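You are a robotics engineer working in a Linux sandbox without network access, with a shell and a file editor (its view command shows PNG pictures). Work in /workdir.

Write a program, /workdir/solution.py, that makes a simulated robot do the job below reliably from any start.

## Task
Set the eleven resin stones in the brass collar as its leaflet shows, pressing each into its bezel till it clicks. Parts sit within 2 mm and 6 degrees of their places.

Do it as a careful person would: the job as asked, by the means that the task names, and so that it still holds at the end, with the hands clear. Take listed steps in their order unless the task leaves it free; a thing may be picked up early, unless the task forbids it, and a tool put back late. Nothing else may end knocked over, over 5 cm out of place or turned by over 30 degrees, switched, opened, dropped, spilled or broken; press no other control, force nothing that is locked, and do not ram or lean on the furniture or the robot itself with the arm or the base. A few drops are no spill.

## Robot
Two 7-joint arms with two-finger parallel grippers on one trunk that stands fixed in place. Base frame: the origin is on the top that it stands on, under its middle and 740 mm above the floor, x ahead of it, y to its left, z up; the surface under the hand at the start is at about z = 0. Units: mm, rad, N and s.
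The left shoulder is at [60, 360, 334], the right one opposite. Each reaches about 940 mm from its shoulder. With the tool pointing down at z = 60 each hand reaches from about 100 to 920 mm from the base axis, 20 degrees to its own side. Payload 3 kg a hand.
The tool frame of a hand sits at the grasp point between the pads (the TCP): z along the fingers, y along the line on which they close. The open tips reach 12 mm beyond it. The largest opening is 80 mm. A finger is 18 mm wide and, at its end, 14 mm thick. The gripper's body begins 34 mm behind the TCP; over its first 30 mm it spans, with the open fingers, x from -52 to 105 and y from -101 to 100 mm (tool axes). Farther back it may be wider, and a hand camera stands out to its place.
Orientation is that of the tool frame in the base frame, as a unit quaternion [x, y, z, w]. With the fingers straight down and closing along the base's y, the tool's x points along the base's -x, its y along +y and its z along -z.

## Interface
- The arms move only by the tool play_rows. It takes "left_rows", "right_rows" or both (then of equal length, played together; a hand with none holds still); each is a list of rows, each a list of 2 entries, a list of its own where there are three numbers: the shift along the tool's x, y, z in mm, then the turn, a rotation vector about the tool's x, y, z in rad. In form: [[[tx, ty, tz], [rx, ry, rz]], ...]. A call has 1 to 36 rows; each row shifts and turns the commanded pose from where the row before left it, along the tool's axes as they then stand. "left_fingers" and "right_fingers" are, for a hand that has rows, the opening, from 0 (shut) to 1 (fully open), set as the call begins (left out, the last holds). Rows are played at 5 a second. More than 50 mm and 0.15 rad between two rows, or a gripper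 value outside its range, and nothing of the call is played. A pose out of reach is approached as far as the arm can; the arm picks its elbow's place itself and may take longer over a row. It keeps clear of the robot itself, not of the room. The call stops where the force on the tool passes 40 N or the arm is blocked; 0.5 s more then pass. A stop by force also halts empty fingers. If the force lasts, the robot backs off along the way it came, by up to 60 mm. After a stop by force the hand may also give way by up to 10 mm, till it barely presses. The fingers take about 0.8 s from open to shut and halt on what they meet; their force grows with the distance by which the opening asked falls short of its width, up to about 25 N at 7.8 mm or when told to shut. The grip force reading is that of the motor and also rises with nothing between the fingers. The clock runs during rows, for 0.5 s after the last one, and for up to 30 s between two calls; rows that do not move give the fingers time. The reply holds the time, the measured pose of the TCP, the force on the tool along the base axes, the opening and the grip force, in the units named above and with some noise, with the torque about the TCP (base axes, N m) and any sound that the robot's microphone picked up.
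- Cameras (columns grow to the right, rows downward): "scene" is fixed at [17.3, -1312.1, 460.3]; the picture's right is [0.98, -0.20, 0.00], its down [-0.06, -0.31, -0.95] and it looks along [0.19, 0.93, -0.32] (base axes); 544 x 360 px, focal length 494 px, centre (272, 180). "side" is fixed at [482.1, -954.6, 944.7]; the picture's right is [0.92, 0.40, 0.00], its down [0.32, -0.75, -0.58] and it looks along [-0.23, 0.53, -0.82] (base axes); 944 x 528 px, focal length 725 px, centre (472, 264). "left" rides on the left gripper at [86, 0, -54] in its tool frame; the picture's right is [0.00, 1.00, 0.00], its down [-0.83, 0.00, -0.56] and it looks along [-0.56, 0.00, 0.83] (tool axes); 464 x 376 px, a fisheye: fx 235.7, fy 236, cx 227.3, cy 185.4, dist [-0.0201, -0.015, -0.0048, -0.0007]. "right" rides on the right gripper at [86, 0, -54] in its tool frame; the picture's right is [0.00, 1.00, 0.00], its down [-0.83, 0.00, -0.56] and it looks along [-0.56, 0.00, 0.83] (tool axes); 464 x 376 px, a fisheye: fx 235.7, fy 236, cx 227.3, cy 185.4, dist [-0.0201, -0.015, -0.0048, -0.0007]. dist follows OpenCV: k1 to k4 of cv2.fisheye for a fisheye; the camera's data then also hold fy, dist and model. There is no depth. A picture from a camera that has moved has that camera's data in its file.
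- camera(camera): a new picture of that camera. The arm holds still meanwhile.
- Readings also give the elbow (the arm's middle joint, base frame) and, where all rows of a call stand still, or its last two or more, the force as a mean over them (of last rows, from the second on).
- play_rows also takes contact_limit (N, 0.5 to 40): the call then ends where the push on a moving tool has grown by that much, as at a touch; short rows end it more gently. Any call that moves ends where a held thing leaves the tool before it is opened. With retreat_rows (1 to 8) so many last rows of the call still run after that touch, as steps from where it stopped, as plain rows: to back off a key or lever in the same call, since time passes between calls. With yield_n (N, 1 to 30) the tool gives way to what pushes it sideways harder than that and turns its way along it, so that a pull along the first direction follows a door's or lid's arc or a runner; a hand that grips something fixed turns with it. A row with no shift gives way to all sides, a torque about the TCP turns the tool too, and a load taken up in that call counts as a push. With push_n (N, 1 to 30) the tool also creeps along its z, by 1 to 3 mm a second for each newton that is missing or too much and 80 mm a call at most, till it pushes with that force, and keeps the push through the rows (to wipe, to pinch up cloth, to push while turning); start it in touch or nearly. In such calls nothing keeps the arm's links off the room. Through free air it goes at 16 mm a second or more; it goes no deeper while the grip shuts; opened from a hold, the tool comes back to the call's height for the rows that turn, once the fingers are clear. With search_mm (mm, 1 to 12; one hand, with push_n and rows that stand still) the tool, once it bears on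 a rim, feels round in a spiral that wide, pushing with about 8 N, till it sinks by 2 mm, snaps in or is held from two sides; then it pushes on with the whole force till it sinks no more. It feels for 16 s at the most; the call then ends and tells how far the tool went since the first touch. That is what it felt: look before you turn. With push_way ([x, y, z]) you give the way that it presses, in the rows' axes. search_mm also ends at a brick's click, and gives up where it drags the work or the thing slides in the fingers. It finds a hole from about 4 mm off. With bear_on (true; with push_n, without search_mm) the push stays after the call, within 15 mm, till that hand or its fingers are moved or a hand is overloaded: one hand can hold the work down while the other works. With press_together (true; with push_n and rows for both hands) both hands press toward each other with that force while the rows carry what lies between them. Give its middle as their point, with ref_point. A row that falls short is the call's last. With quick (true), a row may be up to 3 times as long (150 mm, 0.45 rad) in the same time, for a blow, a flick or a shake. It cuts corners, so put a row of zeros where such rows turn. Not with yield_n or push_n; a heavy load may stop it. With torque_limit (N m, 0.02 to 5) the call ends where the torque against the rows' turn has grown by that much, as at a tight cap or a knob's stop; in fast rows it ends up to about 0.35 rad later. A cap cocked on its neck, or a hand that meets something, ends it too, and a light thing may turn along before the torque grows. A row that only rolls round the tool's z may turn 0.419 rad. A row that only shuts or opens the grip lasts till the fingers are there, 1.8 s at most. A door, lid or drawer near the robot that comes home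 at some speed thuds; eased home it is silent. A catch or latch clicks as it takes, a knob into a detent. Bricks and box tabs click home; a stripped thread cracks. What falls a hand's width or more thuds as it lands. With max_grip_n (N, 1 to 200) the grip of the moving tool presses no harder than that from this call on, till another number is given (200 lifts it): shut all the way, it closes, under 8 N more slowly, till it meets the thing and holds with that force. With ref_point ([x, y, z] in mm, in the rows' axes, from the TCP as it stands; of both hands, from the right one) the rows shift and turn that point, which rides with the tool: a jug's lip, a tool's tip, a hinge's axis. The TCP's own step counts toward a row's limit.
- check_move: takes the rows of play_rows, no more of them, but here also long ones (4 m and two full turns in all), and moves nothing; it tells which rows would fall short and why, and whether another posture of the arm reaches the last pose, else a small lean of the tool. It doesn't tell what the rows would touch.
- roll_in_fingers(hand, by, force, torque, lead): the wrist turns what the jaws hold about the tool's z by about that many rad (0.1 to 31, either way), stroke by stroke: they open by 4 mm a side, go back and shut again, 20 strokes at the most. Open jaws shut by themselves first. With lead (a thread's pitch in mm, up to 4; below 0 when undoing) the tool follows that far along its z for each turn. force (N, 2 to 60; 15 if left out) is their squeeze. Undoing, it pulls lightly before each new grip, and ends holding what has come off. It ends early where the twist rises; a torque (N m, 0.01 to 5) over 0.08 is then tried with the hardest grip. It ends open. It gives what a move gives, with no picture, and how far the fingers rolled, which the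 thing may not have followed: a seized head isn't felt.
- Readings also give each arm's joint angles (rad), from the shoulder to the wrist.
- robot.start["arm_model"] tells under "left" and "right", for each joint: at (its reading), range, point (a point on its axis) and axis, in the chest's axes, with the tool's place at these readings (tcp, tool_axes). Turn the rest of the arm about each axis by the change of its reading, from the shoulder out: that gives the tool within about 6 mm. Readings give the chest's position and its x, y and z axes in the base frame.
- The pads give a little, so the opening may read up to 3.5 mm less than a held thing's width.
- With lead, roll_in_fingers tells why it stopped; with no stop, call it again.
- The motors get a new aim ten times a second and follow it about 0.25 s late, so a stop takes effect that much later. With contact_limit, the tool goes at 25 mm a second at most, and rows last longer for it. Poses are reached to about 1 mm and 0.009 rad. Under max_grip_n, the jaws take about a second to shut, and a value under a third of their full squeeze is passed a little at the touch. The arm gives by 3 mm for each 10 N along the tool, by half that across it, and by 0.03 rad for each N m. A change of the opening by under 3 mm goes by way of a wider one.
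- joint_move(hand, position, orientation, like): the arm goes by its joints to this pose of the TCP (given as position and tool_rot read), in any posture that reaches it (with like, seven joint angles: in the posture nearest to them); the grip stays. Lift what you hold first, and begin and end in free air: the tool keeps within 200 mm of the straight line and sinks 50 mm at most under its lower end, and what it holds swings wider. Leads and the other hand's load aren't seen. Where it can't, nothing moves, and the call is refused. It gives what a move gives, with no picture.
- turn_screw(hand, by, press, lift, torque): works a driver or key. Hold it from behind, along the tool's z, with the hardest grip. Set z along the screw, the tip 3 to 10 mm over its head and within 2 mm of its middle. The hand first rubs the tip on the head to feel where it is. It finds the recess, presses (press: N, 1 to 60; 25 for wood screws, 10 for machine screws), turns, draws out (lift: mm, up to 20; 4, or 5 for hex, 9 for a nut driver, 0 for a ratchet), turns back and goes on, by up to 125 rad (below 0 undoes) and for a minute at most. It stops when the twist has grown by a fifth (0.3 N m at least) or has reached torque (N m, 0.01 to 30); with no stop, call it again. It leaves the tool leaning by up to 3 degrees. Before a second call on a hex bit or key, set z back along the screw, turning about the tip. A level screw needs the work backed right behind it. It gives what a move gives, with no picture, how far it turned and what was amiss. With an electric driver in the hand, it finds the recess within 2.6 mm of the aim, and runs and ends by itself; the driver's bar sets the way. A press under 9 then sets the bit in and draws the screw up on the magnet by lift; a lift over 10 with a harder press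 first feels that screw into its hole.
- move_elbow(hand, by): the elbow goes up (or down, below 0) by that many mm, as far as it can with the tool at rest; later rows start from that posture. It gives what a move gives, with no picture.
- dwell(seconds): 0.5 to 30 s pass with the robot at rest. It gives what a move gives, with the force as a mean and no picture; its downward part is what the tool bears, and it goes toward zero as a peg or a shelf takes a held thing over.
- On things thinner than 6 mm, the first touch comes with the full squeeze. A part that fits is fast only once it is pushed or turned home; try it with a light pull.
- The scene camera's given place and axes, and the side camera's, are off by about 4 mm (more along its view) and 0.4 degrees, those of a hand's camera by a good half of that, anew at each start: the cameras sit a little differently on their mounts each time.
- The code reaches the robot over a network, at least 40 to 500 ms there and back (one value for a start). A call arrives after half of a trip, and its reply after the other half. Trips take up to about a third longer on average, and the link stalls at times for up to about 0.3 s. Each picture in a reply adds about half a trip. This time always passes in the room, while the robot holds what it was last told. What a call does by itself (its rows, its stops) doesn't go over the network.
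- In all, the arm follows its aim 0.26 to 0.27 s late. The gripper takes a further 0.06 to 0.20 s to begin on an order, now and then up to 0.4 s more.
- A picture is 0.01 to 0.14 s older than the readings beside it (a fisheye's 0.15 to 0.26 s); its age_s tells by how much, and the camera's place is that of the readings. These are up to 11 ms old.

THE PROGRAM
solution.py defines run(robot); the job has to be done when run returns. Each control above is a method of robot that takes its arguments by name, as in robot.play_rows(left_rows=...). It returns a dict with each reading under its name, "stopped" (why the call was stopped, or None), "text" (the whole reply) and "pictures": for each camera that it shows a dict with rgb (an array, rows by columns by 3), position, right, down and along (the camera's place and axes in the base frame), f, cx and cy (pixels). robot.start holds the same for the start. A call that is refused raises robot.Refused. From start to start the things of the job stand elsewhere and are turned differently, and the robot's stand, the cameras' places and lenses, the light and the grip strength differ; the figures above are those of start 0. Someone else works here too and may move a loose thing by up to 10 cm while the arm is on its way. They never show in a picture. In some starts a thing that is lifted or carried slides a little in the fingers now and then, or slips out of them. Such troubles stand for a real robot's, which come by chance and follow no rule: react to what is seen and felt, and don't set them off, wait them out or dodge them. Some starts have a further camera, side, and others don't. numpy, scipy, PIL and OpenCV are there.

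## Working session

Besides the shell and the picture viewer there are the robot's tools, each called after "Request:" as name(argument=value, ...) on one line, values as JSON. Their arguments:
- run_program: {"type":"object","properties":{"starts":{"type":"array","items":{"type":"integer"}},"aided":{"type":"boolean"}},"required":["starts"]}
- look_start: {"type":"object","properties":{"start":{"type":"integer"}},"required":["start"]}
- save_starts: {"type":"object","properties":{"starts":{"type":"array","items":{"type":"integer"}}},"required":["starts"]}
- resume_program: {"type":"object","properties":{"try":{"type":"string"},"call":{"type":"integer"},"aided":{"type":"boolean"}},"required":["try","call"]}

Start 0 reads:
clock: 0.0
left_position: [586.6, -94.0, 311.6]
left_tool_rot: [0.0, 1.0, 0.0, 0.0]
left_wrist_force: [0.1, 1.0, 1.3]
left_wrist_torque: [0.0, -0.02, 0.01]
left_finger_gap: 80.0
left_grip_force: 0.1
left_joint angles: [0.688, 0.48, 0.031, 1.45, -0.016, 1.211, 0.721]
left_elbow: [226.5, 218.3, 576.0]
right_position: [68.8, -779.5, 332.6]
right_tool_rot: [0.0, 1.0, 0.0, 0.0]
right_wrist_force: [-0.1, 0.5, 0.4]
right_wrist_torque: [0.03, 0.0, 0.0]
right_finger_gap: 80.1
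right_grip_force: 0.0
right_joint angles: [-1.496, -0.387, -0.051, 2.475, -0.023, 1.054, -1.532]
right_elbow: [54.6, -316.0, 659.4]
chest position: [-0.3, 0.0, 334.1]
chest axes: [[1.0, 0.0004, 0.0], [-0.0004, 1.0, 0.0], [0.0, 0.0, 1.0]]
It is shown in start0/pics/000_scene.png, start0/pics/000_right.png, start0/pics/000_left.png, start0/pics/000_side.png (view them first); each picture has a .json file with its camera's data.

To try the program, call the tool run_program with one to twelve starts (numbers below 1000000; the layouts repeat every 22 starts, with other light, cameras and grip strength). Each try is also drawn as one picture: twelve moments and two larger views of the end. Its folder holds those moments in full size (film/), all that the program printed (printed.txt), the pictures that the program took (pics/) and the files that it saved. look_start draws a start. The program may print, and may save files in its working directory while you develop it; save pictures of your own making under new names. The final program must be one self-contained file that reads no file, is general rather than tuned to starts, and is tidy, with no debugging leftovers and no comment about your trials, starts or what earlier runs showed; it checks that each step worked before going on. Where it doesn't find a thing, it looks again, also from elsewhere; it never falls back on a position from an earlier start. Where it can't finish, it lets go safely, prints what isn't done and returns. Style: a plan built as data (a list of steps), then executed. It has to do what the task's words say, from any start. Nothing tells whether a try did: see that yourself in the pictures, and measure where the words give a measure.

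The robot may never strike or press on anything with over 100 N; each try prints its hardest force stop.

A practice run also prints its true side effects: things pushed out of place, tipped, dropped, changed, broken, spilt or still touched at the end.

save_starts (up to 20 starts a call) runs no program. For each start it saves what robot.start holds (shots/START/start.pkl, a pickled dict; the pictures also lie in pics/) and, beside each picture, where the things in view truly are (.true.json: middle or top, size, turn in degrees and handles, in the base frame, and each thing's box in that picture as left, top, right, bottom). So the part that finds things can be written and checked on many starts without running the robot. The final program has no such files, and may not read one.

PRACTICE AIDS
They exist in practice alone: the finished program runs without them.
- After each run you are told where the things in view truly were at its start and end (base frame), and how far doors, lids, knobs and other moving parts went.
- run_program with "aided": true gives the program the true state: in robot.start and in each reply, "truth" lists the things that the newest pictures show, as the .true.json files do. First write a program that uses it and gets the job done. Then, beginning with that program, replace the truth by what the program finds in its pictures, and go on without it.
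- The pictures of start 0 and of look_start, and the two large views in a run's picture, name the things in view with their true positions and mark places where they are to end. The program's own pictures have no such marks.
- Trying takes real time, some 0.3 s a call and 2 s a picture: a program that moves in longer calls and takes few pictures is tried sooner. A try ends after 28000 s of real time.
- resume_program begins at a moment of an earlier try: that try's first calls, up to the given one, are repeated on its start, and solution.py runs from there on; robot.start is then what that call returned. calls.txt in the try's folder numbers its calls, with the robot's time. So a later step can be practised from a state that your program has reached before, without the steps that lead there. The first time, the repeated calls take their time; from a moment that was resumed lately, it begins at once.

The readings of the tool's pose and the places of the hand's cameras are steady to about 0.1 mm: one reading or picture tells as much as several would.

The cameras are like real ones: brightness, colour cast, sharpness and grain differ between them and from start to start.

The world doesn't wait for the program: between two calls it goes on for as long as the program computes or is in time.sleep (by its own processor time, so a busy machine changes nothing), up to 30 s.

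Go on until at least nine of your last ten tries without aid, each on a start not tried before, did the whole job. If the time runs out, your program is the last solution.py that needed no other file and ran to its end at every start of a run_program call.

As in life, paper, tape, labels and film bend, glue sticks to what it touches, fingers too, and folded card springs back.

```bash
cd /workdir; ls -laR . | head -60; nproc; free -g; python3 -V; python3 -c "import cv2, scipy, numpy; print(cv2.__version__, scipy.__version__, numpy.__version__)"; pip list 2>/dev/null
```

```text
.:
total 16
drwxr-xr-x  4 agent agent 4096 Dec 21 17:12 .
drwxr-xr-x 22 root  root  4096 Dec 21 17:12 ..
drwxr-xr-x  2 agent agent 4096 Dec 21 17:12 pics
drwxr-xr-x  3 agent agent 4096 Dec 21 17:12 start0

./pics:
total 8
drwxr-xr-x 2 agent agent 4096 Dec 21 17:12 .
drwxr-xr-x 4 agent agent 4096 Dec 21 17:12 ..

./start0:
total 12
drwxr-xr-x 3 agent agent 4096 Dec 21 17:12 .
drwxr-xr-x 4 agent agent 4096 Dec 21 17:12 ..
drwxr-xr-x 2 agent agent 4096 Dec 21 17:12 pics

./start0/pics:
total 1516
drwxr-xr-x 2 agent agent   4096 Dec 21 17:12 .
drwxr-xr-x 3 agent agent   4096 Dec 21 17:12 ..
-rw-r--r-- 1 agent agent    266 Jan  1  1970 000_left.json
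-rw-r--r-- 1 agent agent 226990 Jan  1  1970 000_left.png
-rw-r--r-- 1 agent agent    270 Jan  1  1970 000_right.json
-rw-r--r-- 1 agent agent 261634 Jan  1  1970 000_right.png
-rw-r--r-- 1 agent agent    195 Jan  1  1970 000_scene.json
-rw-r--r-- 1 agent agent 285250 Jan  1  1970 000_scene.png
-rw-r--r-- 1 agent agent    195 Jan  1  1970 000_side.json
-rw-r--r-- 1 agent agent 748231 Jan  1  1970 000_side.png
2
               total        used        free      shared  buff/cache   available
Mem:               3           0           3           0           0           3
Swap:              0           0           0
Python 3.13.15
4.12.0 1.16.1 2.3.5
```

View /workdir/start0/pics/000_scene.png

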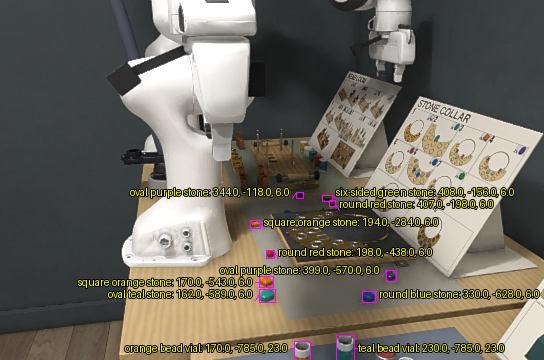

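View /workdir/start0/pics/000_left.png

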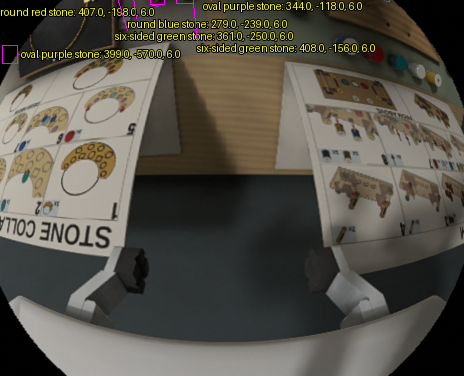

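View /workdir/start0/pics/000_right.png

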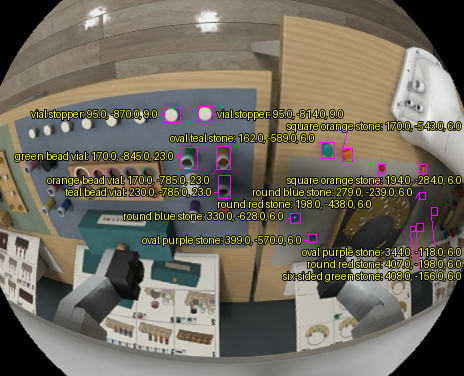

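View /workdir/start0/pics/000_side.png

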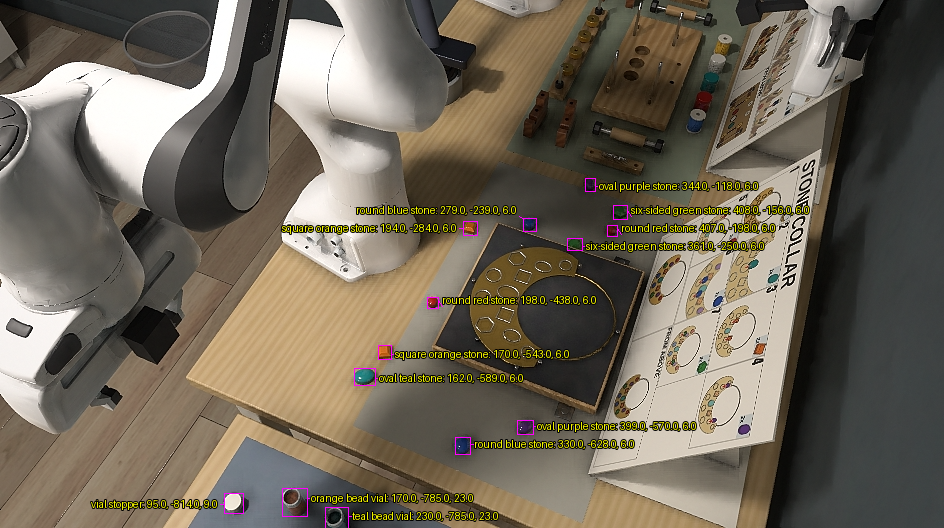

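Request:
save_starts(starts=[0,1,2,3,4,5,6,7,8,9,10,11])

```text
shots/0: start.pkl, pics/000_scene.true.json, pics/000_right.true.json, pics/000_left.true.json, pics/000_side.true.json
shots/1: start.pkl, pics/000_scene.true.json, pics/000_right.true.json, pics/000_left.true.json, pics/000_side.true.json
shots/2: start.pkl, pics/000_scene.true.json, pics/000_right.true.json, pics/000_left.true.json, pics/000_side.true.json
shots/3: start.pkl, pics/000_scene.true.json, pics/000_right.true.json, pics/000_left.true.json, pics/000_side.true.json
shots/4: start.pkl, pics/000_scene.true.json, pics/000_right.true.json, pics/000_left.true.json, pics/000_side.true.json
shots/5: start.pkl, pics/000_scene.true.json, pics/000_right.true.json, pics/000_left.true.json, pics/000_side.true.json
shots/6: start.pkl, pics/000_scene.true.json, pics/000_right.true.json, pics/000_left.true.json, pics/000_side.true.json
shots/7: start.pkl, pics/000_scene.true.json, pics/000_right.true.json, pics/000_left.true.json, pics/000_side.true.json
shots/8: start.pkl, pics/000_scene.true.json, pics/000_right.true.json, pics/000_left.true.json, pics/000_side.true.json
shots/9: start.pkl, pics/000_scene.true.json, pics/000_right.true.json, pics/000_left.true.json, pics/000_side.true.json
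shots/10: start.pkl, pics/000_scene.true.json, pics/000_right.true.json, pics/000_left.true.json, pics/000_side.true.json
shots/11: start.pkl, pics/000_scene.true.json, pics/000_right.true.json, pics/000_left.true.json, pics/000_side.true.json
```

```bash
cd /workdir; for f in start0/pics/*.json; do echo $f; cat $f; echo; done
```

```text
start0/pics/000_left.json
{"position": [501.2, -93.9, 365.1], "right": [-0.0013, 1.0, 0.0002], "down": [0.826, 0.001, 0.5637], "along": [0.5637, 0.001, -0.826], "f": 235.7, "cx": 227.3, "cy": 185.4, "fy": 236.0, "dist": [-0.0201, -0.015, -0.0048, -0.0007], "model": "fisheye", "age_s": 0.231}
start0/pics/000_right.json
{"position": [-15.4, -779.3, 388.2], "right": [-0.001, 1.0, 0.0005], "down": [0.8258, 0.0005, 0.5639], "along": [0.5639, 0.0009, -0.8258], "f": 235.7, "cx": 227.3, "cy": 185.4, "fy": 236.0, "dist": [-0.0201, -0.015, -0.0048, -0.0007], "model": "fisheye", "age_s": 0.238}
start0/pics/000_scene.json
{"position": [17.3, -1312.1, 460.3], "right": [0.9796, -0.2007, 0.0], "down": [-0.0639, -0.3118, -0.948], "along": [0.1903, 0.9287, -0.3183], "f": 494.5, "cx": 272.0, "cy": 180.0, "age_s": 0.051}
start0/pics/000_side.json
{"position": [482.1, -954.6, 944.7], "right": [0.9183, 0.3958, 0.0], "down": [0.3237, -0.7511, -0.5754], "along": [-0.2278, 0.5284, -0.8179], "f": 725.3, "cx": 472.0, "cy": 264.0, "age_s": 0.034}
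```

```bash
cd /workdir; ls shots/0 shots/0/pics; cat shots/0/pics/000_side.true.json; python3 -c "
import pickle
s=pickle.load(open('shots/0/start.pkl','rb'))
for k,v in s.items():
    if k=='pictures':
        for c,p in v.items(): print(c,{a:(b if a!='rgb' else b.shape) for a,b in p.items()})
    else: print(k,repr(v))
"
```

```text
shots/0:
pics
start.pkl

shots/0/pics:
000_left.json
000_left.png
000_left.true.json
000_right.json
000_right.png
000_right.true.json
000_scene.json
000_scene.png
000_scene.true.json
000_side.json
000_side.png
000_side.true.json
{"time_s": 0.0, "things": [{"name": "oval teal stone", "centre": [162.0, -589.0, 6.0], "size": [22.0, 30.0, 13.0], "yaw": -56.0, "tilt": 0, "foot_top_z": [0.0, 13.0], "box": [354, 368, 375, 385]}, {"name": "square orange stone", "centre": [194.0, -284.0, 6.0], "size": [18.0, 18.0, 12.0], "yaw": -83.0, "tilt": 0, "foot_top_z": [0.0, 12.0], "box": [463, 221, 477, 235]}, {"name": "square orange stone", "centre": [170.0, -543.0, 6.0], "size": [18.0, 18.0, 12.0], "yaw": -151.0, "tilt": 0, "foot_top_z": [0.0, 12.0], "box": [378, 345, 391, 359]}, {"name": "oval purple stone", "centre": [399.0, -570.0, 6.0], "size": [16.0, 23.0, 13.0], "yaw": -37.0, "tilt": 0, "foot_top_z": [0.0, 13.0], "box": [517, 420, 533, 434]}, {"name": "oval purple stone", "centre": [344.0, -118.0, 6.0], "size": [16.0, 23.0, 13.0], "yaw": -152.0, "tilt": 0, "foot_top_z": [0.0, 13.0], "box": [585, 178, 595, 191]}, {"name": "round red stone", "centre": [198.0, -438.0, 6.0], "size": [16.0, 16.0, 13.0], "yaw": -68.0, "tilt": 0, "foot_top_z": [0.0, 13.0], "box": [427, 297, 438, 308]}, {"name": "round red stone", "centre": [407.0, -198.0, 6.0], "size": [16.0, 16.0, 13.0], "yaw": -82.0, "tilt": 0, "foot_top_z": [0.0, 13.0], "box": [607, 225, 617, 236]}, {"name":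 "round blue stone", "centre": [279.0, -239.0, 6.0], "size": [21.0, 21.0, 13.0], "yaw": -51.0, "tilt": 0, "foot_top_z": [0.0, 13.0], "box": [523, 218, 536, 231]}, {"name": "round blue stone", "centre": [330.0, -628.0, 6.0], "size": [21.0, 21.0, 13.0], "yaw": -83.0, "tilt": 0, "foot_top_z": [0.0, 13.0], "box": [455, 437, 470, 454]}, {"name": "six-sided green stone", "centre": [361.0, -250.0, 6.0], "size": [24.0, 21.0, 12.0], "yaw": -53.0, "tilt": 0, "foot_top_z": [0.0, 12.0], "box": [567, 238, 582, 250]}, {"name": "six-sided green stone", "centre": [408.0, -156.0, 6.0], "size": [24.0, 21.0, 12.0], "yaw": -11.0, "tilt": 0, "foot_top_z": [0.0, 12.0], "box": [613, 205, 627, 219]}, {"name": "vial stopper", "centre": [95.0, -814.0, 9.0], "size": [22.0, 22.0, 17.0], "yaw": 90.0, "tilt": 0, "foot_top_z": [0.0, 17.0], "box": [224, 493, 243, 513]}, {"name": "orange bead vial", "centre": [170.0, -785.0, 23.0], "size": [22.0, 22.0, 46.0], "yaw": -90.0, "tilt": 0, "foot_top_z": [0.0, 46.0], "box": [282, 488, 307, 516]}, {"name": "green bead vial", "centre": [170.0, -845.0, 23.0], "size": [22.0, 22.0, 46.0], "yaw": -90.0, "tilt": 0, "foot_top_z": [0.0, 46.0]}, {"name": "vial stopper", "centre": [95.0, -870.0, 9.0], "size": [22.0, 22.0, 17.0], "yaw": 90.0, "tilt": 0, "foot_top_z": [0.0, 17.0]}, {"name": "teal bead vial", "centre": [230.0, -785.0, 23.0], "size": [22.0, 22.0, 46.0], "yaw": -90.0, "tilt": 0, "foot_top_z": [0.0, 46.0], "box": [325, 507, 348, 528]}]}stopped None
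text 'clock: 0.0\nleft_position: [586.6, -94.0, 311.6]\nleft_tool_rot: [0.0, 1.0, 0.0, 0.0]\nleft_wrist_force: [0.1, 1.0, 1.3]\nleft_wrist_torque: [0.0, -0.02, 0.01]\nleft_finger_gap: 80.0\nleft_grip_force: 0.1\nleft_joint angles: [0.688, 0.48, 0.031, 1.45, -0.016, 1.211, 0.721]\nleft_elbow: [226.5, 218.3, 576.0]\nright_position: [68.8, -779.5, 332.6]\nright_tool_rot: [0.0, 1.0, 0.0, 0.0]\nright_wrist_force: [-0.1, 0.5, 0.4]\nright_wrist_torque: [0.03, 0.0, 0.0]\nright_finger_gap: 80.1\nright_grip_force: 0.0\nright_joint angles: [-1.496, -0.387, -0.051, 2.475, -0.023, 1.054, -1.532]\nright_elbow: [54.6, -316.0, 659.4]\nchest position: [-0.3, 0.0, 334.1]\nchest axes: [[1.0, 0.0004, 0.0], [-0.0004, 1.0, 0.0], [0.0, 0.0, 1.0]]'
clock 0.0
left_position [586.6, -94.0, 311.6]
left_tool_rot [0.0, 1.0, 0.0, 0.0]
left_wrist_force [0.1, 1.0, 1.3]
left_wrist_torque [0.0, -0.02, 0.01]
left_finger_gap 80.0
left_grip_force 0.1
left_joint angles [0.688, 0.48, 0.031, 1.45, -0.016, 1.211, 0.721]
left_elbow [226.5, 218.3, 576.0]
right_position [68.8, -779.5, 332.6]
right_tool_rot [0.0, 1.0, 0.0, 0.0]
right_wrist_force [-0.1, 0.5, 0.4]
right_wrist_torque [0.03, 0.0, 0.0]
right_finger_gap 80.1
right_grip_force 0.0
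right_joint angles [-1.496, -0.387, -0.051, 2.475, -0.023, 1.054, -1.532]
right_elbow [54.6, -316.0, 659.4]
chest position [-0.3, 0.0, 334.1]
chest axes [[1.0, 0.0004, 0.0], [-0.0004, 1.0, 0.0], [0.0, 0.0, 1.0]]
scene {'position': array([   17.3, -1312.1,   460.3]), 'right': array([ 0.9796, -0.2007,  0.    ]), 'down': array([-0.0639, -0.3118, -0.948 ]), 'along': array([ 0.1903,  0.9287, -0.3183]), 'f': 494.5, 'cx': 272.0, 'cy': 180.0, 'age_s': 0.051, 'rgb': (360, 544, 3)}
right {'position': array([ -15.4, -779.3,  388.2]), 'right': array([-1.e-03,  1.e+00,  5.e-04]), 'down': array([8.258e-01, 5.000e-04, 5.639e-01]), 'along': array([ 0.5639,  0.0009, -0.8258]), 'f': 235.7, 'cx': 227.3, 'cy': 185.4, 'fy': 236.0, 'dist': array([-0.0201, -0.015 , -0.0048, -0.0007]), 'model': 'fisheye', 'age_s': 0.238, 'rgb': (376, 464, 3)}
left {'position': array([501.2, -93.9, 365.1]), 'right': array([-1.3e-03,  1.0e+00,  2.0e-04]), 'down': array([0.826 , 0.001 , 0.5637]), 'along': array([ 0.5637,  0.001 , -0.826 ]), 'f': 235.7, 'cx': 227.3, 'cy': 185.4, 'fy': 236.0, 'dist': array([-0.0201, -0.015 , -0.0048, -0.0007]), 'model': 'fisheye', 'age_s': 0.231, 'rgb': (376, 464, 3)}
side {'position': array([ 482.1, -954.6,  944.7]), 'right': array([0.9183, 0.3958, 0.    ]), 'down': array([ 0.3237, -0.7511, -0.5754]), 'along': array([-0.2278,  0.5284, -0.8179]), 'f': 725.3, 'cx': 472.0, 'cy': 264.0, 'age_s': 0.034, 'rgb': (528, 944, 3)}
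arm_model {'left': {'at': [0.68696, 0.47997, 0.03159, 1.44985, -0.01553, 1.21213, 0.721], 'range': [[-2.86234, 2.86234], [-1.72788, 1.72788], [-2.86234, 2.86234], [0.10472, 3.03687], [-2.86234, 2.86234], [-0.57596, 3.12414], [-3.64774, 2.07694]], 'point': [[60.0, 360.0, 0.0], [60.0, 360.0, 0.0], [172.8, 267.5, 280.3], [227.7, 219.1, 242.3], [520.5, -36.3, 184.7], [520.5, -36.3, 184.7], [586.6, -94.4, 77.7]], 'axis': [[0.0, 0.0, -1.0], [0.6342, 0.7732, 0.0], [-0.357, 0.2928, -0.887], [0.6556, 0.755, -0.0146], [-0.7036, 0.6178, 0.351], [0.6598, 0.7514, 0.0], [0.0, 0.0001, 1.0]], 'slides': [False, False, False, False, False, False, False], 'tcp': [586.6, -94.4, -22.3], 'tool_axes': [[-1.0, -0.0004, 0.0], [-0.0004, 1.0, -0.0001], [0.0, -0.0001, -1.0]]}, 'right': {'at': [-1.4954, -0.38694, -0.05131, 2.47453, -0.02217, 1.05383, -1.53188], 'range': [[-2.86234, 2.86234], [-1.72788, 1.72788], [-2.86234, 2.86234], [0.10472, 3.03687], [-2.86234, 2.86234], [-0.57596, 3.12414], [-3.64774, 2.07694]], 'point': [[60.0, -360.0, 0.0], [60.0, -360.0, 0.0], [51.0, -241.1, 292.7], [52.5, -317.5, 323.8], [65.3, -691.8, 205.6], [65.3, -691.8, 205.6], [68.7, -779.8, 98.6]], 'axis': [[0.0, 0.0, 1.0], [0.9972, 0.0754, 0.0], [-0.0284, 0.3764, 0.926], [0.9994, 0.0279, 0.0194], [0.0338, -0.8686, -0.4944], [0.9992, 0.0389, 0.0], [0.0, 0.0001, -1.0]], 'slides': [False, False, False, False, False, False, False], 'tcp': [68.7, -779.8, -1.4], 'tool_axes': [[-1.0, 0.0001, 0.0], [0.0001, 1.0, 0.0001], [0.0, 0.0001, -1.0]]}}
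```

```bash
cd /workdir; mkdir -p v; cat > montage.py <<'EOF'
import sys, cv2, numpy as np
def montage(files, out, cols, scale=1.0, labels=True):
    ims=[cv2.imread(f) if isinstance(f,str) else f for f in files]
    if scale!=1: ims=[cv2.resize(i,None,fx=scale,fy=scale,interpolation=cv2.INTER_CUBIC if scale>1 else cv2.INTER_AREA) for i in ims]
    h=max(i.shape[0] for i in ims); w=max(i.shape[1] for i in ims)
    rows=(len(ims)+cols-1)//cols
    M=np.zeros((rows*h,cols*w,3),np.uint8)
    for k,i in enumerate(ims):
        r,c=divmod(k,cols); M[r*h:r*h+i.shape[0],c*w:c*w+i.shape[1]]=i
        if labels and isinstance(files[k],str): cv2.putText(M,files[k][-28:],(c*w+3,r*h+12),0,0.4,(0,255,255),1)
    cv2.imwrite(out,M)
if __name__=='__main__':
    montage(sys.argv[4:],sys.argv[1],int(sys.argv[2]),float(sys.argv[3]))
EOF
python3 montage.py v/scene.png 3 1 shots/{0..11}/pics/000_scene.png
python3 montage.py v/side.png 2 1 shots/{0..5}/pics/000_side.png
python3 - <<'EOF'
import pickle,json,glob
for i in range(12):
    s=pickle.load(open(f'shots/{i}/start.pkl','rb'))
    print(i,s['left_position'],s['left_tool_rot'],s['right_position'],s['right_tool_rot'],s['chest position'],list(s['pictures']))
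    for c,p in s['pictures'].items(): print('   ',c,p['position'],p['along'],p['f'],p['cx'],p['cy'],p['rgb'].shape)
    t={}
    for f in glob.glob(f'shots/{i}/pics/*.true.json'):
        for th in json.load(open(f))['things']:
            t[(th['name'],tuple(th['centre']))]=th
    for k in sorted(t): print('      ',k,t[k]['yaw'],t[k]['size'])
EOF
```

```text
0 [586.6, -94.0, 311.6] [0.0, 1.0, 0.0, 0.0] [68.8, -779.5, 332.6] [0.0, 1.0, 0.0, 0.0] [-0.3, 0.0, 334.1] ['scene', 'right', 'left', 'side']
    scene [   17.3 -1312.1   460.3] [ 0.1903  0.9287 -0.3183] 494.5 272.0 180.0 (360, 544, 3)
    right [ -15.4 -779.3  388.2] [ 0.5639  0.0009 -0.8258] 235.7 227.3 185.4 (376, 464, 3)
    left [501.2 -93.9 365.1] [ 0.5637  0.001  -0.826 ] 235.7 227.3 185.4 (376, 464, 3)
    side [ 482.1 -954.6  944.7] [-0.2278  0.5284 -0.8179] 725.3 472.0 264.0 (528, 944, 3)
       ('green bead vial', (170.0, -845.0, 23.0)) -90.0 [22.0, 22.0, 46.0]
       ('orange bead vial', (170.0, -785.0, 23.0)) -90.0 [22.0, 22.0, 46.0]
       ('oval purple stone', (344.0, -118.0, 6.0)) -152.0 [16.0, 23.0, 13.0]
       ('oval purple stone', (399.0, -570.0, 6.0)) -37.0 [16.0, 23.0, 13.0]
       ('oval teal stone', (162.0, -589.0, 6.0)) -56.0 [22.0, 30.0, 13.0]
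       ('round blue stone', (279.0, -239.0, 6.0)) -51.0 [21.0, 21.0, 13.0]
       ('round blue stone', (330.0, -628.0, 6.0)) -83.0 [21.0, 21.0, 13.0]
       ('round red stone', (198.0, -438.0, 6.0)) -68.0 [16.0, 16.0, 13.0]
       ('round red stone', (407.0, -198.0, 6.0)) -82.0 [16.0, 16.0, 13.0]
       ('six-sided green stone', (361.0, -250.0, 6.0)) -53.0 [24.0, 21.0, 12.0]
       ('six-sided green stone', (408.0, -156.0, 6.0)) -11.0 [24.0, 21.0, 12.0]
       ('square orange stone', (170.0, -543.0, 6.0)) -151.0 [18.0, 18.0, 12.0]
       ('square orange stone', (194.0, -284.0, 6.0)) -83.0 [18.0, 18.0, 12.0]
       ('teal bead vial', (230.0, -785.0, 23.0)) -90.0 [22.0, 22.0, 46.0]
       ('vial stopper', (95.0, -870.0, 9.0)) 90.0 [22.0, 22.0, 17.0]
       ('vial stopper', (95.0, -814.0, 9.0)) 90.0 [22.0, 22.0, 17.0]
1 [594.1, -84.1, 311.3] [0.0, 1.0, 0.0, 0.0] [335.8, -437.3, 292.5] [0.0, 1.0, 0.0, 0.0] [0.0, 0.0, 334.0] ['scene', 'right', 'left', 'side']
    scene [  465.6 -1200.5   367.7] [-0.3041  0.9026 -0.3047] 494.5 272.0 180.0 (360, 544, 3)
    right [ 250.8 -437.1  348.3] [ 5.620e-01  6.000e-04 -8.272e-01] 235.7 227.3 185.4 (376, 464, 3)
    left [508.4 -84.1 364.7] [ 5.619e-01  3.000e-04 -8.272e-01] 235.7 227.3 185.4 (376, 464, 3)
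    side [ -76.5 -971.9  729. ] [ 0.3665  0.6508 -0.665 ] 725.3 472.0 264.0 (528, 944, 3)
       ('blue thread spool', (475.0, 90.0, 18.0)) -90.0 [27.0, 27.0, 36.0]
       ('brass collar', (358.0, -390.0, 23.0)) -90.0 [214.0, 219.0, 7.0]
       ('collar leaflet', (591.0, -337.0, 133.0)) -93.0 [420.0, 193.0, 265.0]
       ('comb bar', (365.0, -50.0, 10.0)) -90.0 [20.0, 104.0, 19.0]
       ('loom leaflet', (614.0, 205.0, 133.0)) -90.0 [420.0, 193.0, 265.0]
       ('oval purple stone', (286.0, -254.0, 6.0)) -161.0 [16.0, 23.0, 13.0]
       ('oval purple stone', (292.0, -552.0, 6.0)) -63.0 [16.0, 23.0, 13.0]
       ('oval teal stone', (398.0, -603.0, 6.0)) 8.0 [22.0, 30.0, 13.0]
       ('round blue stone', (185.0, -557.0, 6.0)) -56.0 [21.0, 21.0, 13.0]
       ('round blue stone', (208.0, -350.0, 6.0)) -101.0 [21.0, 21.0, 13.0]
       ('round red stone', (199.0, -475.0, 6.0)) -62.0 [16.0, 16.0, 13.0]
       ('round red stone', (426.0, -187.0, 6.0)) -80.0 [16.0, 16.0, 13.0]
       ('six-sided green stone', (291.0, -130.0, 6.0)) -38.0 [24.0, 21.0, 12.0]
       ('six-sided green stone', (367.0, -236.0, 6.0)) -71.0 [24.0, 21.0, 12.0]
       ('square orange stone', (168.0, -234.0, 6.0)) -56.0 [18.0, 18.0, 12.0]
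       ('square orange stone', (353.0, -601.0, 6.0)) -92.0 [18.0, 18.0, 12.0]
2 [484.4, -30.5, 297.0] [0.0, 1.0, 0.0, 0.0] [363.0, -448.1, 357.0] [0.0, 1.0, 0.0, 0.0] [0.1, -0.1, 334.2] ['scene', 'right', 'left', 'side']
    scene [  578.2 -1100.2   399.6] [-0.4578  0.8183 -0.3476] 479.8 272.0 180.0 (360, 544, 3)
    right [ 276.3 -448.8  412.7] [ 5.614e-01  3.000e-04 -8.275e-01] 235.7 227.3 185.4 (376, 464, 3)
    left [398.3 -31.  350.7] [ 5.614e-01  2.000e-04 -8.276e-01] 235.7 227.3 185.4 (376, 464, 3)
    side [ -97.8 -735.2  904.7] [ 0.3865  0.3018 -0.8715] 546.8 472.0 264.0 (528, 944, 3)
       ('blue thread spool', (475.0, 90.0, 18.0)) -90.0 [27.0, 27.0, 36.0]
       ('comb bar', (365.0, -50.0, 10.0)) -90.0 [20.0, 104.0, 19.0]
       ('loom leaflet', (614.0, 205.0, 133.0)) -90.0 [420.0, 193.0, 265.0]
       ('oval purple stone', (259.0, -125.0, 6.0)) -137.0 [16.0, 23.0, 13.0]
       ('oval purple stone', (268.0, -580.0, 6.0)) -85.0 [16.0, 23.0, 13.0]
       ('oval teal stone', (336.0, -626.0, 6.0)) -6.0 [22.0, 30.0, 13.0]
       ('red bead pot', (475.0, 147.0, 16.0)) -90.0 [28.0, 28.0, 31.0]
       ('round blue stone', (171.0, -605.0, 6.0)) -97.0 [21.0, 21.0, 13.0]
       ('round blue stone', (277.0, -170.0, 6.0)) -106.0 [21.0, 21.0, 13.0]
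       ('round red stone', (321.0, -535.0, 6.0)) -58.0 [16.0, 16.0, 13.0]
       ('round red stone', (357.0, -140.0, 6.0)) -59.0 [16.0, 16.0, 13.0]
       ('six-sided green stone', (160.0, -179.0, 6.0)) -59.0 [24.0, 21.0, 12.0]
       ('six-sided green stone', (385.0, -236.0, 6.0)) -85.0 [24.0, 21.0, 12.0]
       ('square orange stone', (138.0, -252.0, 6.0)) -91.0 [18.0, 18.0, 12.0]
       ('square orange stone', (189.0, -514.0, 6.0)) -133.0 [18.0, 18.0, 12.0]
       ('warp roller', (373.0, 10.0, 12.0)) -90.0 [24.0, 126.0, 24.0]
3 [549.3, -107.9, 308.0] [0.0, 1.0, 0.0, 0.0] [405.8, -524.3, 304.5] [0.0, 1.0, 0.0, 0.0] [-0.1, -0.0, 334.1] ['scene', 'right', 'left', 'side']
    scene [213.3 522.6 473.2] [ 0.1286 -0.8861 -0.4453] 435.3 272.0 180.0 (360, 544, 3)
    right [ 318.6 -524.9  361.2] [ 0.5617  0.0024 -0.8274] 235.7 227.3 185.4 (376, 464, 3)
    left [ 463.6 -108.3  361.2] [ 0.5615  0.0025 -0.8274] 235.7 227.3 185.4 (376, 464, 3)
    side [-88.  139.7 832.5] [ 0.4165 -0.457  -0.7859] 609.1 472.0 264.0 (528, 944, 3)
       ('clasp tin', (290.0, -585.0, 9.0)) -90.0 [30.0, 30.0, 17.0]
       ('collar leaflet', (586.0, -169.0, 133.0)) -91.0 [420.0, 193.0, 265.0]
       ('oval purple stone', (202.0, -79.0, 6.0)) -154.0 [16.0, 23.0, 13.0]
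       ('oval purple stone', (352.0, -356.0, 6.0)) -46.0 [16.0, 23.0, 13.0]
       ('oval teal stone', (411.0, -441.0, 6.0)) -40.0 [22.0, 30.0, 13.0]
       ('purple bead vial', (290.0, -645.0, 23.0)) -90.0 [22.0, 22.0, 46.0]
       ('round blue stone', (195.0, -294.0, 6.0)) -81.0 [21.0, 21.0, 13.0]
       ('round blue stone', (265.0, -45.0, 6.0)) -80.0 [21.0, 21.0, 13.0]
       ('round red stone', (167.0, -350.0, 6.0)) -81.0 [16.0, 16.0, 13.0]
       ('round red stone', (365.0, -41.0, 6.0)) -117.0 [16.0, 16.0, 13.0]
       ('six-sided green stone', (284.0, 49.0, 6.0)) -20.0 [24.0, 21.0, 12.0]
       ('six-sided green stone', (419.0, -5.0, 6.0)) -98.0 [24.0, 21.0, 12.0]
       ('square orange stone', (118.0, -78.0, 6.0)) -72.0 [18.0, 18.0, 12.0]
       ('square orange stone', (170.0, -250.0, 6.0)) -120.0 [18.0, 18.0, 12.0]
       ('teal bead vial', (230.0, -585.0, 23.0)) -90.0 [22.0, 22.0, 46.0]
       ('white elastic reel', (230.0, -645.0, 15.0)) -90.0 [32.0, 32.0, 30.0]
4 [623.3, -40.6, 302.0] [-0.001, 1.0, 0.0, 0.0] [345.6, -523.0, 273.7] [0.0, 1.0, 0.0, 0.0] [0.1, 0.0, 334.0] ['scene', 'right', 'left', 'side']
    scene [471.8 555.6 424.6] [-0.186  -0.9053 -0.3818] 431.3 272.0 180.0 (360, 544, 3)
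    right [ 261.8 -522.8  329.8] [ 5.623e-01  4.000e-04 -8.269e-01] 235.7 227.3 185.4 (376, 464, 3)
    left [537.7 -40.4 355.2] [ 5.623e-01  4.000e-04 -8.269e-01] 235.7 227.3 185.4 (376, 464, 3)
    side [ 45.6 178.3 859.8] [ 0.3023 -0.4672 -0.8309] 641.5 472.0 264.0 (528, 944, 3)
       ('clasp tin', (290.0, -585.0, 9.0)) -90.0 [30.0, 30.0, 17.0]
       ('collar leaflet', (587.0, -249.0, 133.0)) -89.0 [420.0, 193.0, 265.0]
       ('oval purple stone', (110.0, -81.0, 6.0)) -165.0 [16.0, 23.0, 13.0]
       ('oval purple stone', (400.0, -340.0, 6.0)) -28.0 [16.0, 23.0, 13.0]
       ('oval teal stone', (414.0, -412.0, 6.0)) -43.0 [22.0, 30.0, 13.0]
       ('purple bead vial', (290.0, -645.0, 23.0)) -90.0 [22.0, 22.0, 46.0]
       ('round blue stone', (285.0, -403.0, 6.0)) -95.0 [21.0, 21.0, 13.0]
       ('round blue stone', (314.0, 0.0, 6.0)) -88.0 [21.0, 21.0, 13.0]
       ('round red stone', (162.0, -257.0, 6.0)) -108.0 [16.0, 16.0, 13.0]
       ('round red stone', (252.0, -50.0, 6.0)) -58.0 [16.0, 16.0, 13.0]
       ('six-sided green stone', (357.0, -5.0, 6.0)) -99.0 [24.0, 21.0, 12.0]
       ('six-sided green stone', (394.0, 75.0, 6.0)) -23.0 [24.0, 21.0, 12.0]
       ('square orange stone', (194.0, -132.0, 6.0)) -57.0 [18.0, 18.0, 12.0]
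       ('square orange stone', (309.0, -355.0, 6.0)) -142.0 [18.0, 18.0, 12.0]
       ('teal bead vial', (230.0, -585.0, 23.0)) -90.0 [22.0, 22.0, 46.0]
       ('white elastic reel', (230.0, -645.0, 15.0)) -90.0 [32.0, 32.0, 30.0]
5 [547.4, -11.9, 302.3] [0.0, 1.0, 0.0, 0.0] [409.5, -532.7, 285.7] [0.0, 1.0, 0.0, 0.0] [-0.1, 0.1, 334.0] ['scene', 'right', 'left', 'side']
    scene [  626.7 -1092.    393.5] [-0.4619  0.8069 -0.3681] 494.5 272.0 180.0 (360, 544, 3)
    right [ 324.4 -531.4  341.3] [ 0.5627  0.0014 -0.8266] 235.7 227.3 185.4 (376, 464, 3)
    left [461.7 -11.6 356. ] [ 0.5629  0.0016 -0.8265] 235.7 227.3 185.4 (376, 464, 3)
    side [  48.4 -137.9 1028.7] [ 0.2416 -0.2061 -0.9483] 725.3 472.0 264.0 (528, 944, 3)
       ('blue thread spool', (475.0, 90.0, 18.0)) -90.0 [27.0, 27.0, 36.0]
       ('brass collar', (358.0, -390.0, 23.0)) -90.0 [214.0, 219.0, 7.0]
       ('collar leaflet', (597.0, -374.0, 133.0)) -87.0 [420.0, 193.0, 265.0]
       ('loom leaflet', (614.0, 205.0, 133.0)) -90.0 [420.0, 193.0, 265.0]
       ('oval purple stone', (161.0, -197.0, 6.0)) -129.0 [16.0, 23.0, 13.0]
       ('oval purple stone', (376.0, -543.0, 6.0)) -37.0 [16.0, 23.0, 13.0]
       ('oval teal stone', (429.0, -580.0, 6.0)) -32.0 [22.0, 30.0, 13.0]
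       ('red bead pot', (475.0, 147.0, 16.0)) -90.0 [28.0, 28.0, 31.0]
       ('round blue stone', (156.0, -248.0, 6.0)) -98.0 [21.0, 21.0, 13.0]
       ('round blue stone', (302.0, -605.0, 6.0)) -117.0 [21.0, 21.0, 13.0]
       ('round red stone', (192.0, -596.0, 6.0)) -106.0 [16.0, 16.0, 13.0]
       ('round red stone', (328.0, -229.0, 6.0)) -98.0 [16.0, 16.0, 13.0]
       ('six-sided green stone', (368.0, -246.0, 6.0)) -26.0 [24.0, 21.0, 12.0]
       ('six-sided green stone', (407.0, -187.0, 6.0)) -53.0 [24.0, 21.0, 12.0]
       ('square orange stone', (218.0, -504.0, 6.0)) -154.0 [18.0, 18.0, 12.0]
       ('square orange stone', (293.0, -195.0, 6.0)) -72.0 [18.0, 18.0, 12.0]
6 [567.4, -75.2, 336.7] [0.0, 1.0, 0.0, 0.0] [69.0, -779.9, 298.7] [0.0, 1.0, 0.0, 0.0] [0.2, -0.0, 334.0] ['scene', 'right', 'left', 'side']
    scene [ -179.7 -1248.    388. ] [ 0.4316  0.8571 -0.2811] 494.5 272.0 180.0 (360, 544, 3)
    right [ -15.6 -780.   354.3] [ 0.5631  0.0014 -0.8263] 235.7 227.3 185.4 (376, 464, 3)
    left [482.  -74.9 390.5] [ 0.5636  0.0014 -0.8261] 235.7 227.3 185.4 (376, 464, 3)
    side [-46.4 296.7 722.8] [ 0.3891 -0.6913 -0.6089] 725.3 472.0 264.0 (528, 944, 3)
       ('green bead vial', (170.0, -845.0, 23.0)) -90.0 [22.0, 22.0, 46.0]
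       ('orange bead vial', (170.0, -785.0, 23.0)) -90.0 [22.0, 22.0, 46.0]
       ('oval purple stone', (248.0, -216.0, 6.0)) -170.0 [16.0, 23.0, 13.0]
       ('oval purple stone', (334.0, -541.0, 6.0)) -53.0 [16.0, 23.0, 13.0]
       ('oval teal stone', (362.0, -638.0, 6.0)) -40.0 [22.0, 30.0, 13.0]
       ('round blue stone', (179.0, -578.0, 6.0)) -110.0 [21.0, 21.0, 13.0]
       ('round blue stone', (180.0, -349.0, 6.0)) -100.0 [21.0, 21.0, 13.0]
       ('round red stone', (205.0, -519.0, 6.0)) -114.0 [16.0, 16.0, 13.0]
       ('round red stone', (402.0, -192.0, 6.0)) -74.0 [16.0, 16.0, 13.0]
       ('six-sided green stone', (290.0, -163.0, 6.0)) -51.0 [24.0, 21.0, 12.0]
       ('six-sided green stone', (354.0, -236.0, 6.0)) -63.0 [24.0, 21.0, 12.0]
       ('square orange stone', (147.0, -230.0, 6.0)) -84.0 [18.0, 18.0, 12.0]
       ('square orange stone', (309.0, -591.0, 6.0)) -143.0 [18.0, 18.0, 12.0]
       ('teal bead vial', (230.0, -785.0, 23.0)) -90.0 [22.0, 22.0, 46.0]
       ('vial stopper', (95.0, -870.0, 9.0)) 90.0 [22.0, 22.0, 17.0]
       ('vial stopper', (95.0, -814.0, 9.0)) 90.0 [22.0, 22.0, 17.0]
7 [518.0, -58.1, 348.5] [0.0, 1.0, 0.0, 0.001] [69.0, -779.6, 362.1] [0.0, 1.0, 0.0, 0.0] [0.0, 0.0, 334.1] ['scene', 'right', 'left', 'side']
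    scene [ -130.7 -1275.6   367.1] [ 0.3783  0.8991 -0.2205] 494.5 272.0 180.0 (360, 544, 3)
    right [ -18.3 -779.8  418.2] [ 5.629e-01  2.000e-04 -8.265e-01] 235.7 227.3 185.4 (376, 464, 3)
    left [432.2 -58.4 401.8] [ 5.642e-01  8.000e-04 -8.257e-01] 235.7 227.3 185.4 (376, 464, 3)
    side [  557.2 -1087.    762.9] [-0.3657  0.631  -0.6842] 692.8 472.0 264.0 (528, 944, 3)
       ('blue thread spool', (475.0, 90.0, 18.0)) -90.0 [27.0, 27.0, 36.0]
       ('green bead vial', (170.0, -845.0, 23.0)) -90.0 [22.0, 22.0, 46.0]
       ('orange bead vial', (170.0, -785.0, 23.0)) -90.0 [22.0, 22.0, 46.0]
       ('oval purple stone', (200.0, -201.0, 6.0)) -148.0 [16.0, 23.0, 13.0]
       ('oval purple stone', (362.0, -595.0, 6.0)) -31.0 [16.0, 23.0, 13.0]
       ('oval teal stone', (415.0, -643.0, 6.0)) -43.0 [22.0, 30.0, 13.0]
       ('round blue stone', (215.0, -602.0, 6.0)) -126.0 [21.0, 21.0, 13.0]
       ('round blue stone', (216.0, -257.0, 6.0)) -80.0 [21.0, 21.0, 13.0]
       ('round red stone', (242.0, -205.0, 6.0)) -126.0 [16.0, 16.0, 13.0]
       ('round red stone', (254.0, -524.0, 6.0)) -120.0 [16.0, 16.0, 13.0]
       ('six-sided green stone', (371.0, -210.0, 6.0)) -92.0 [24.0, 21.0, 12.0]
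       ('six-sided green stone', (423.0, -211.0, 6.0)) -17.0 [24.0, 21.0, 12.0]
       ('square orange stone', (135.0, -258.0, 6.0)) -39.0 [18.0, 18.0, 12.0]
       ('square orange stone', (173.0, -549.0, 6.0)) -137.0 [18.0, 18.0, 12.0]
       ('vial stopper', (95.0, -870.0, 9.0)) 90.0 [22.0, 22.0, 17.0]
       ('vial stopper', (95.0, -814.0, 9.0)) 90.0 [22.0, 22.0, 17.0]
8 [515.6, -16.1, 317.7] [-0.001, 1.0, 0.0, 0.0] [69.1, -779.6, 268.5] [0.0, 1.0, 0.0, 0.0] [0.0, 0.0, 334.2] ['scene', 'right', 'left', 'side']
    scene [  527.7 -1282.5   328.5] [-0.3749  0.9069 -0.1923] 494.5 272.0 180.0 (360, 544, 3)
    right [ -17.3 -781.2  324.4] [ 0.5634  0.0011 -0.8261] 235.7 227.3 185.4 (376, 464, 3)
    left [430.3 -16.5 371.2] [ 0.5634  0.0012 -0.8262] 235.7 227.3 185.4 (376, 464, 3)
    side [ -186.  -1236.8   328.5] [ 0.4557  0.8659 -0.2065] 725.3 472.0 264.0 (528, 944, 3)
       ('green bead vial', (170.0, -845.0, 23.0)) -90.0 [22.0, 22.0, 46.0]
       ('orange bead vial', (170.0, -785.0, 23.0)) -90.0 [22.0, 22.0, 46.0]
       ('oval purple stone', (278.0, -538.0, 6.0)) -12.0 [16.0, 23.0, 13.0]
       ('oval purple stone', (364.0, -245.0, 6.0)) -114.0 [16.0, 23.0, 13.0]
       ('oval teal stone', (277.0, -625.0, 6.0)) -56.0 [22.0, 30.0, 13.0]
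       ('round blue stone', (185.0, -333.0, 6.0)) -86.0 [21.0, 21.0, 13.0]
       ('round blue stone', (186.0, -575.0, 6.0)) -80.0 [21.0, 21.0, 13.0]
       ('round red stone', (214.0, -462.0, 6.0)) -93.0 [16.0, 16.0, 13.0]
       ('round red stone', (321.0, -235.0, 6.0)) -106.0 [16.0, 16.0, 13.0]
       ('six-sided green stone', (180.0, -193.0, 6.0)) -52.0 [24.0, 21.0, 12.0]
       ('six-sided green stone', (394.0, -180.0, 6.0)) -42.0 [24.0, 21.0, 12.0]
       ('square orange stone', (148.0, -276.0, 6.0)) -76.0 [18.0, 18.0, 12.0]
       ('square orange stone', (310.0, -580.0, 6.0)) -109.0 [18.0, 18.0, 12.0]
       ('teal bead vial', (230.0, -785.0, 23.0)) -90.0 [22.0, 22.0, 46.0]
       ('vial stopper', (95.0, -870.0, 9.0)) 90.0 [22.0, 22.0, 17.0]
       ('vial stopper', (95.0, -814.0, 9.0)) 90.0 [22.0, 22.0, 17.0]
9 [556.7, -58.6, 274.3] [0.0, 1.0, 0.0, 0.0] [420.8, -523.6, 343.7] [0.0, 1.0, 0.0, 0.0] [-0.1, 0.0, 333.9] ['scene', 'right', 'left', 'side']
    scene [   -8.5 -1190.6   420.5] [ 0.2417  0.914  -0.326 ] 494.5 272.0 180.0 (360, 544, 3)
    right [ 335.5 -522.2  399.9] [ 5.629e-01 -1.000e-04 -8.265e-01] 235.7 227.3 185.4 (376, 464, 3)
    left [470.9 -58.5 327.4] [ 5.628e-01 -7.000e-04 -8.266e-01] 235.7 227.3 185.4 (376, 464, 3)
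    side [  419.1 -1356.7   913.7] [-0.2022  0.7492 -0.6307] 725.3 472.0 264.0 (528, 944, 3)
       ('blue thread spool', (475.0, 90.0, 18.0)) -90.0 [27.0, 27.0, 36.0]
       ('comb bar', (365.0, -50.0, 10.0)) -90.0 [20.0, 104.0, 19.0]
       ('loom leaflet', (614.0, 205.0, 133.0)) -90.0 [420.0, 193.0, 265.0]
       ('oval purple stone', (168.0, -203.0, 6.0)) -114.0 [16.0, 23.0, 13.0]
       ('oval purple stone', (357.0, -580.0, 6.0)) -66.0 [16.0, 23.0, 13.0]
       ('oval teal stone', (162.0, -613.0, 6.0)) 15.0 [22.0, 30.0, 13.0]
       ('red bead pot', (475.0, 147.0, 16.0)) -90.0 [28.0, 28.0, 31.0]
       ('round blue stone', (216.0, -326.0, 6.0)) -59.0 [21.0, 21.0, 13.0]
       ('round blue stone', (284.0, -645.0, 6.0)) -112.0 [21.0, 21.0, 13.0]
       ('round red stone', (228.0, -137.0, 6.0)) -112.0 [16.0, 16.0, 13.0]
       ('round red stone', (311.0, -558.0, 6.0)) -58.0 [16.0, 16.0, 13.0]
       ('six-sided green stone', (369.0, -223.0, 6.0)) -85.0 [24.0, 21.0, 12.0]
       ('six-sided green stone', (394.0, -178.0, 6.0)) -66.0 [24.0, 21.0, 12.0]
       ('square orange stone', (177.0, -541.0, 6.0)) -145.0 [18.0, 18.0, 12.0]
       ('square orange stone', (180.0, -284.0, 6.0)) -88.0 [18.0, 18.0, 12.0]
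       ('warp roller', (373.0, 10.0, 12.0)) -90.0 [24.0, 126.0, 24.0]
10 [565.7, -91.4, 357.3] [0.0, 1.0, 0.0, 0.0] [450.0, -521.7, 361.8] [0.0, 1.0, 0.0, 0.0] [-0.0, -0.0, 334.1] ['scene', 'right', 'left', 'side']
    scene [ -135.1 -1142.8   493.6] [ 0.4284  0.8266 -0.3651] 494.5 272.0 180.0 (360, 544, 3)
    right [ 365.1 -520.8  417.7] [ 5.635e-01  3.000e-04 -8.261e-01] 235.7 227.3 185.4 (376, 464, 3)
    left [479.9 -90.9 410.9] [ 0.5635 -0.     -0.8261] 235.7 227.3 185.4 (376, 464, 3)
    side [  532.1 -1101.4   655.5] [-0.3388  0.7147 -0.6119] 725.3 472.0 264.0 (528, 944, 3)
       ('blue thread spool', (475.0, 90.0, 18.0)) -90.0 [27.0, 27.0, 36.0]
       ('brass collar', (358.0, -390.0, 23.0)) -90.0 [214.0, 219.0, 7.0]
       ('collar leaflet', (592.0, -439.0, 133.0)) -89.0 [420.0, 193.0, 265.0]
       ('comb bar', (365.0, -50.0, 10.0)) -90.0 [20.0, 104.0, 19.0]
       ('loom leaflet', (614.0, 205.0, 133.0)) -90.0 [420.0, 193.0, 265.0]
       ('oval purple stone', (154.0, -223.0, 6.0)) -141.0 [16.0, 23.0, 13.0]
       ('oval purple stone', (349.0, -528.0, 6.0)) -41.0 [16.0, 23.0, 13.0]
       ('oval teal stone', (349.0, -643.0, 6.0)) -56.0 [22.0, 30.0, 13.0]
       ('round blue stone', (299.0, -612.0, 6.0)) -124.0 [21.0, 21.0, 13.0]
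       ('round blue stone', (344.0, -224.0, 6.0)) -128.0 [21.0, 21.0, 13.0]
       ('round red stone', (310.0, -550.0, 6.0)) -93.0 [16.0, 16.0, 13.0]
       ('round red stone', (360.0, -185.0, 6.0)) -91.0 [16.0, 16.0, 13.0]
       ('six-sided green stone', (296.0, -146.0, 6.0)) -34.0 [24.0, 21.0, 12.0]
       ('six-sided green stone', (422.0, -208.0, 6.0)) -65.0 [24.0, 21.0, 12.0]
       ('square orange stone', (176.0, -531.0, 6.0)) -138.0 [18.0, 18.0, 12.0]
       ('square orange stone', (225.0, -207.0, 6.0)) -73.0 [18.0, 18.0, 12.0]
11 [601.5, -0.4, 284.5] [0.0, 1.0, 0.0, 0.0] [351.2, -432.7, 286.5] [-0.001, 1.0, 0.0, 0.0] [-0.0, -0.1, 334.1] ['scene', 'right', 'left', 'side']
    scene [ -152.  -1111.6   528.3] [ 0.4055  0.81   -0.4236] 494.5 272.0 180.0 (360, 544, 3)
    right [ 264.1 -433.8  342.6] [ 0.5628  0.0018 -0.8267] 235.7 227.3 185.4 (376, 464, 3)
    left [515.8  -0.8 338. ] [ 0.5629  0.0012 -0.8265] 235.7 227.3 185.4 (376, 464, 3)
    side [266.6 253.2 931.4] [ 0.0386 -0.6149 -0.7877] 725.3 472.0 264.0 (528, 944, 3)
       ('blue thread spool', (475.0, 90.0, 18.0)) -90.0 [27.0, 27.0, 36.0]
       ('brass collar', (358.0, -390.0, 23.0)) -90.0 [214.0, 219.0, 7.0]
       ('collar leaflet', (592.0, -382.0, 133.0)) -89.0 [420.0, 193.0, 265.0]
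       ('loom leaflet', (614.0, 205.0, 133.0)) -90.0 [420.0, 193.0, 265.0]
       ('oval purple stone', (265.0, -569.0, 6.0)) -66.0 [16.0, 23.0, 13.0]
       ('oval purple stone', (288.0, -218.0, 6.0)) -125.0 [16.0, 23.0, 13.0]
       ('oval teal stone', (336.0, -634.0, 6.0)) -40.0 [22.0, 30.0, 13.0]
       ('red bead pot', (475.0, 147.0, 16.0)) -90.0 [28.0, 28.0, 31.0]
       ('round blue stone', (136.0, -546.0, 6.0)) -81.0 [21.0, 21.0, 13.0]
       ('round blue stone', (340.0, -209.0, 6.0)) -65.0 [21.0, 21.0, 13.0]
       ('round red stone', (209.0, -528.0, 6.0)) -96.0 [16.0, 16.0, 13.0]
       ('round red stone', (411.0, -148.0, 6.0)) -105.0 [16.0, 16.0, 13.0]
       ('six-sided green stone', (160.0, -215.0, 6.0)) -52.0 [24.0, 21.0, 12.0]
       ('six-sided green stone', (413.0, -192.0, 6.0)) -71.0 [24.0, 21.0, 12.0]
       ('square orange stone', (298.0, -160.0, 6.0)) -37.0 [18.0, 18.0, 12.0]
       ('square orange stone', (308.0, -546.0, 6.0)) -94.0 [18.0, 18.0, 12.0]
```

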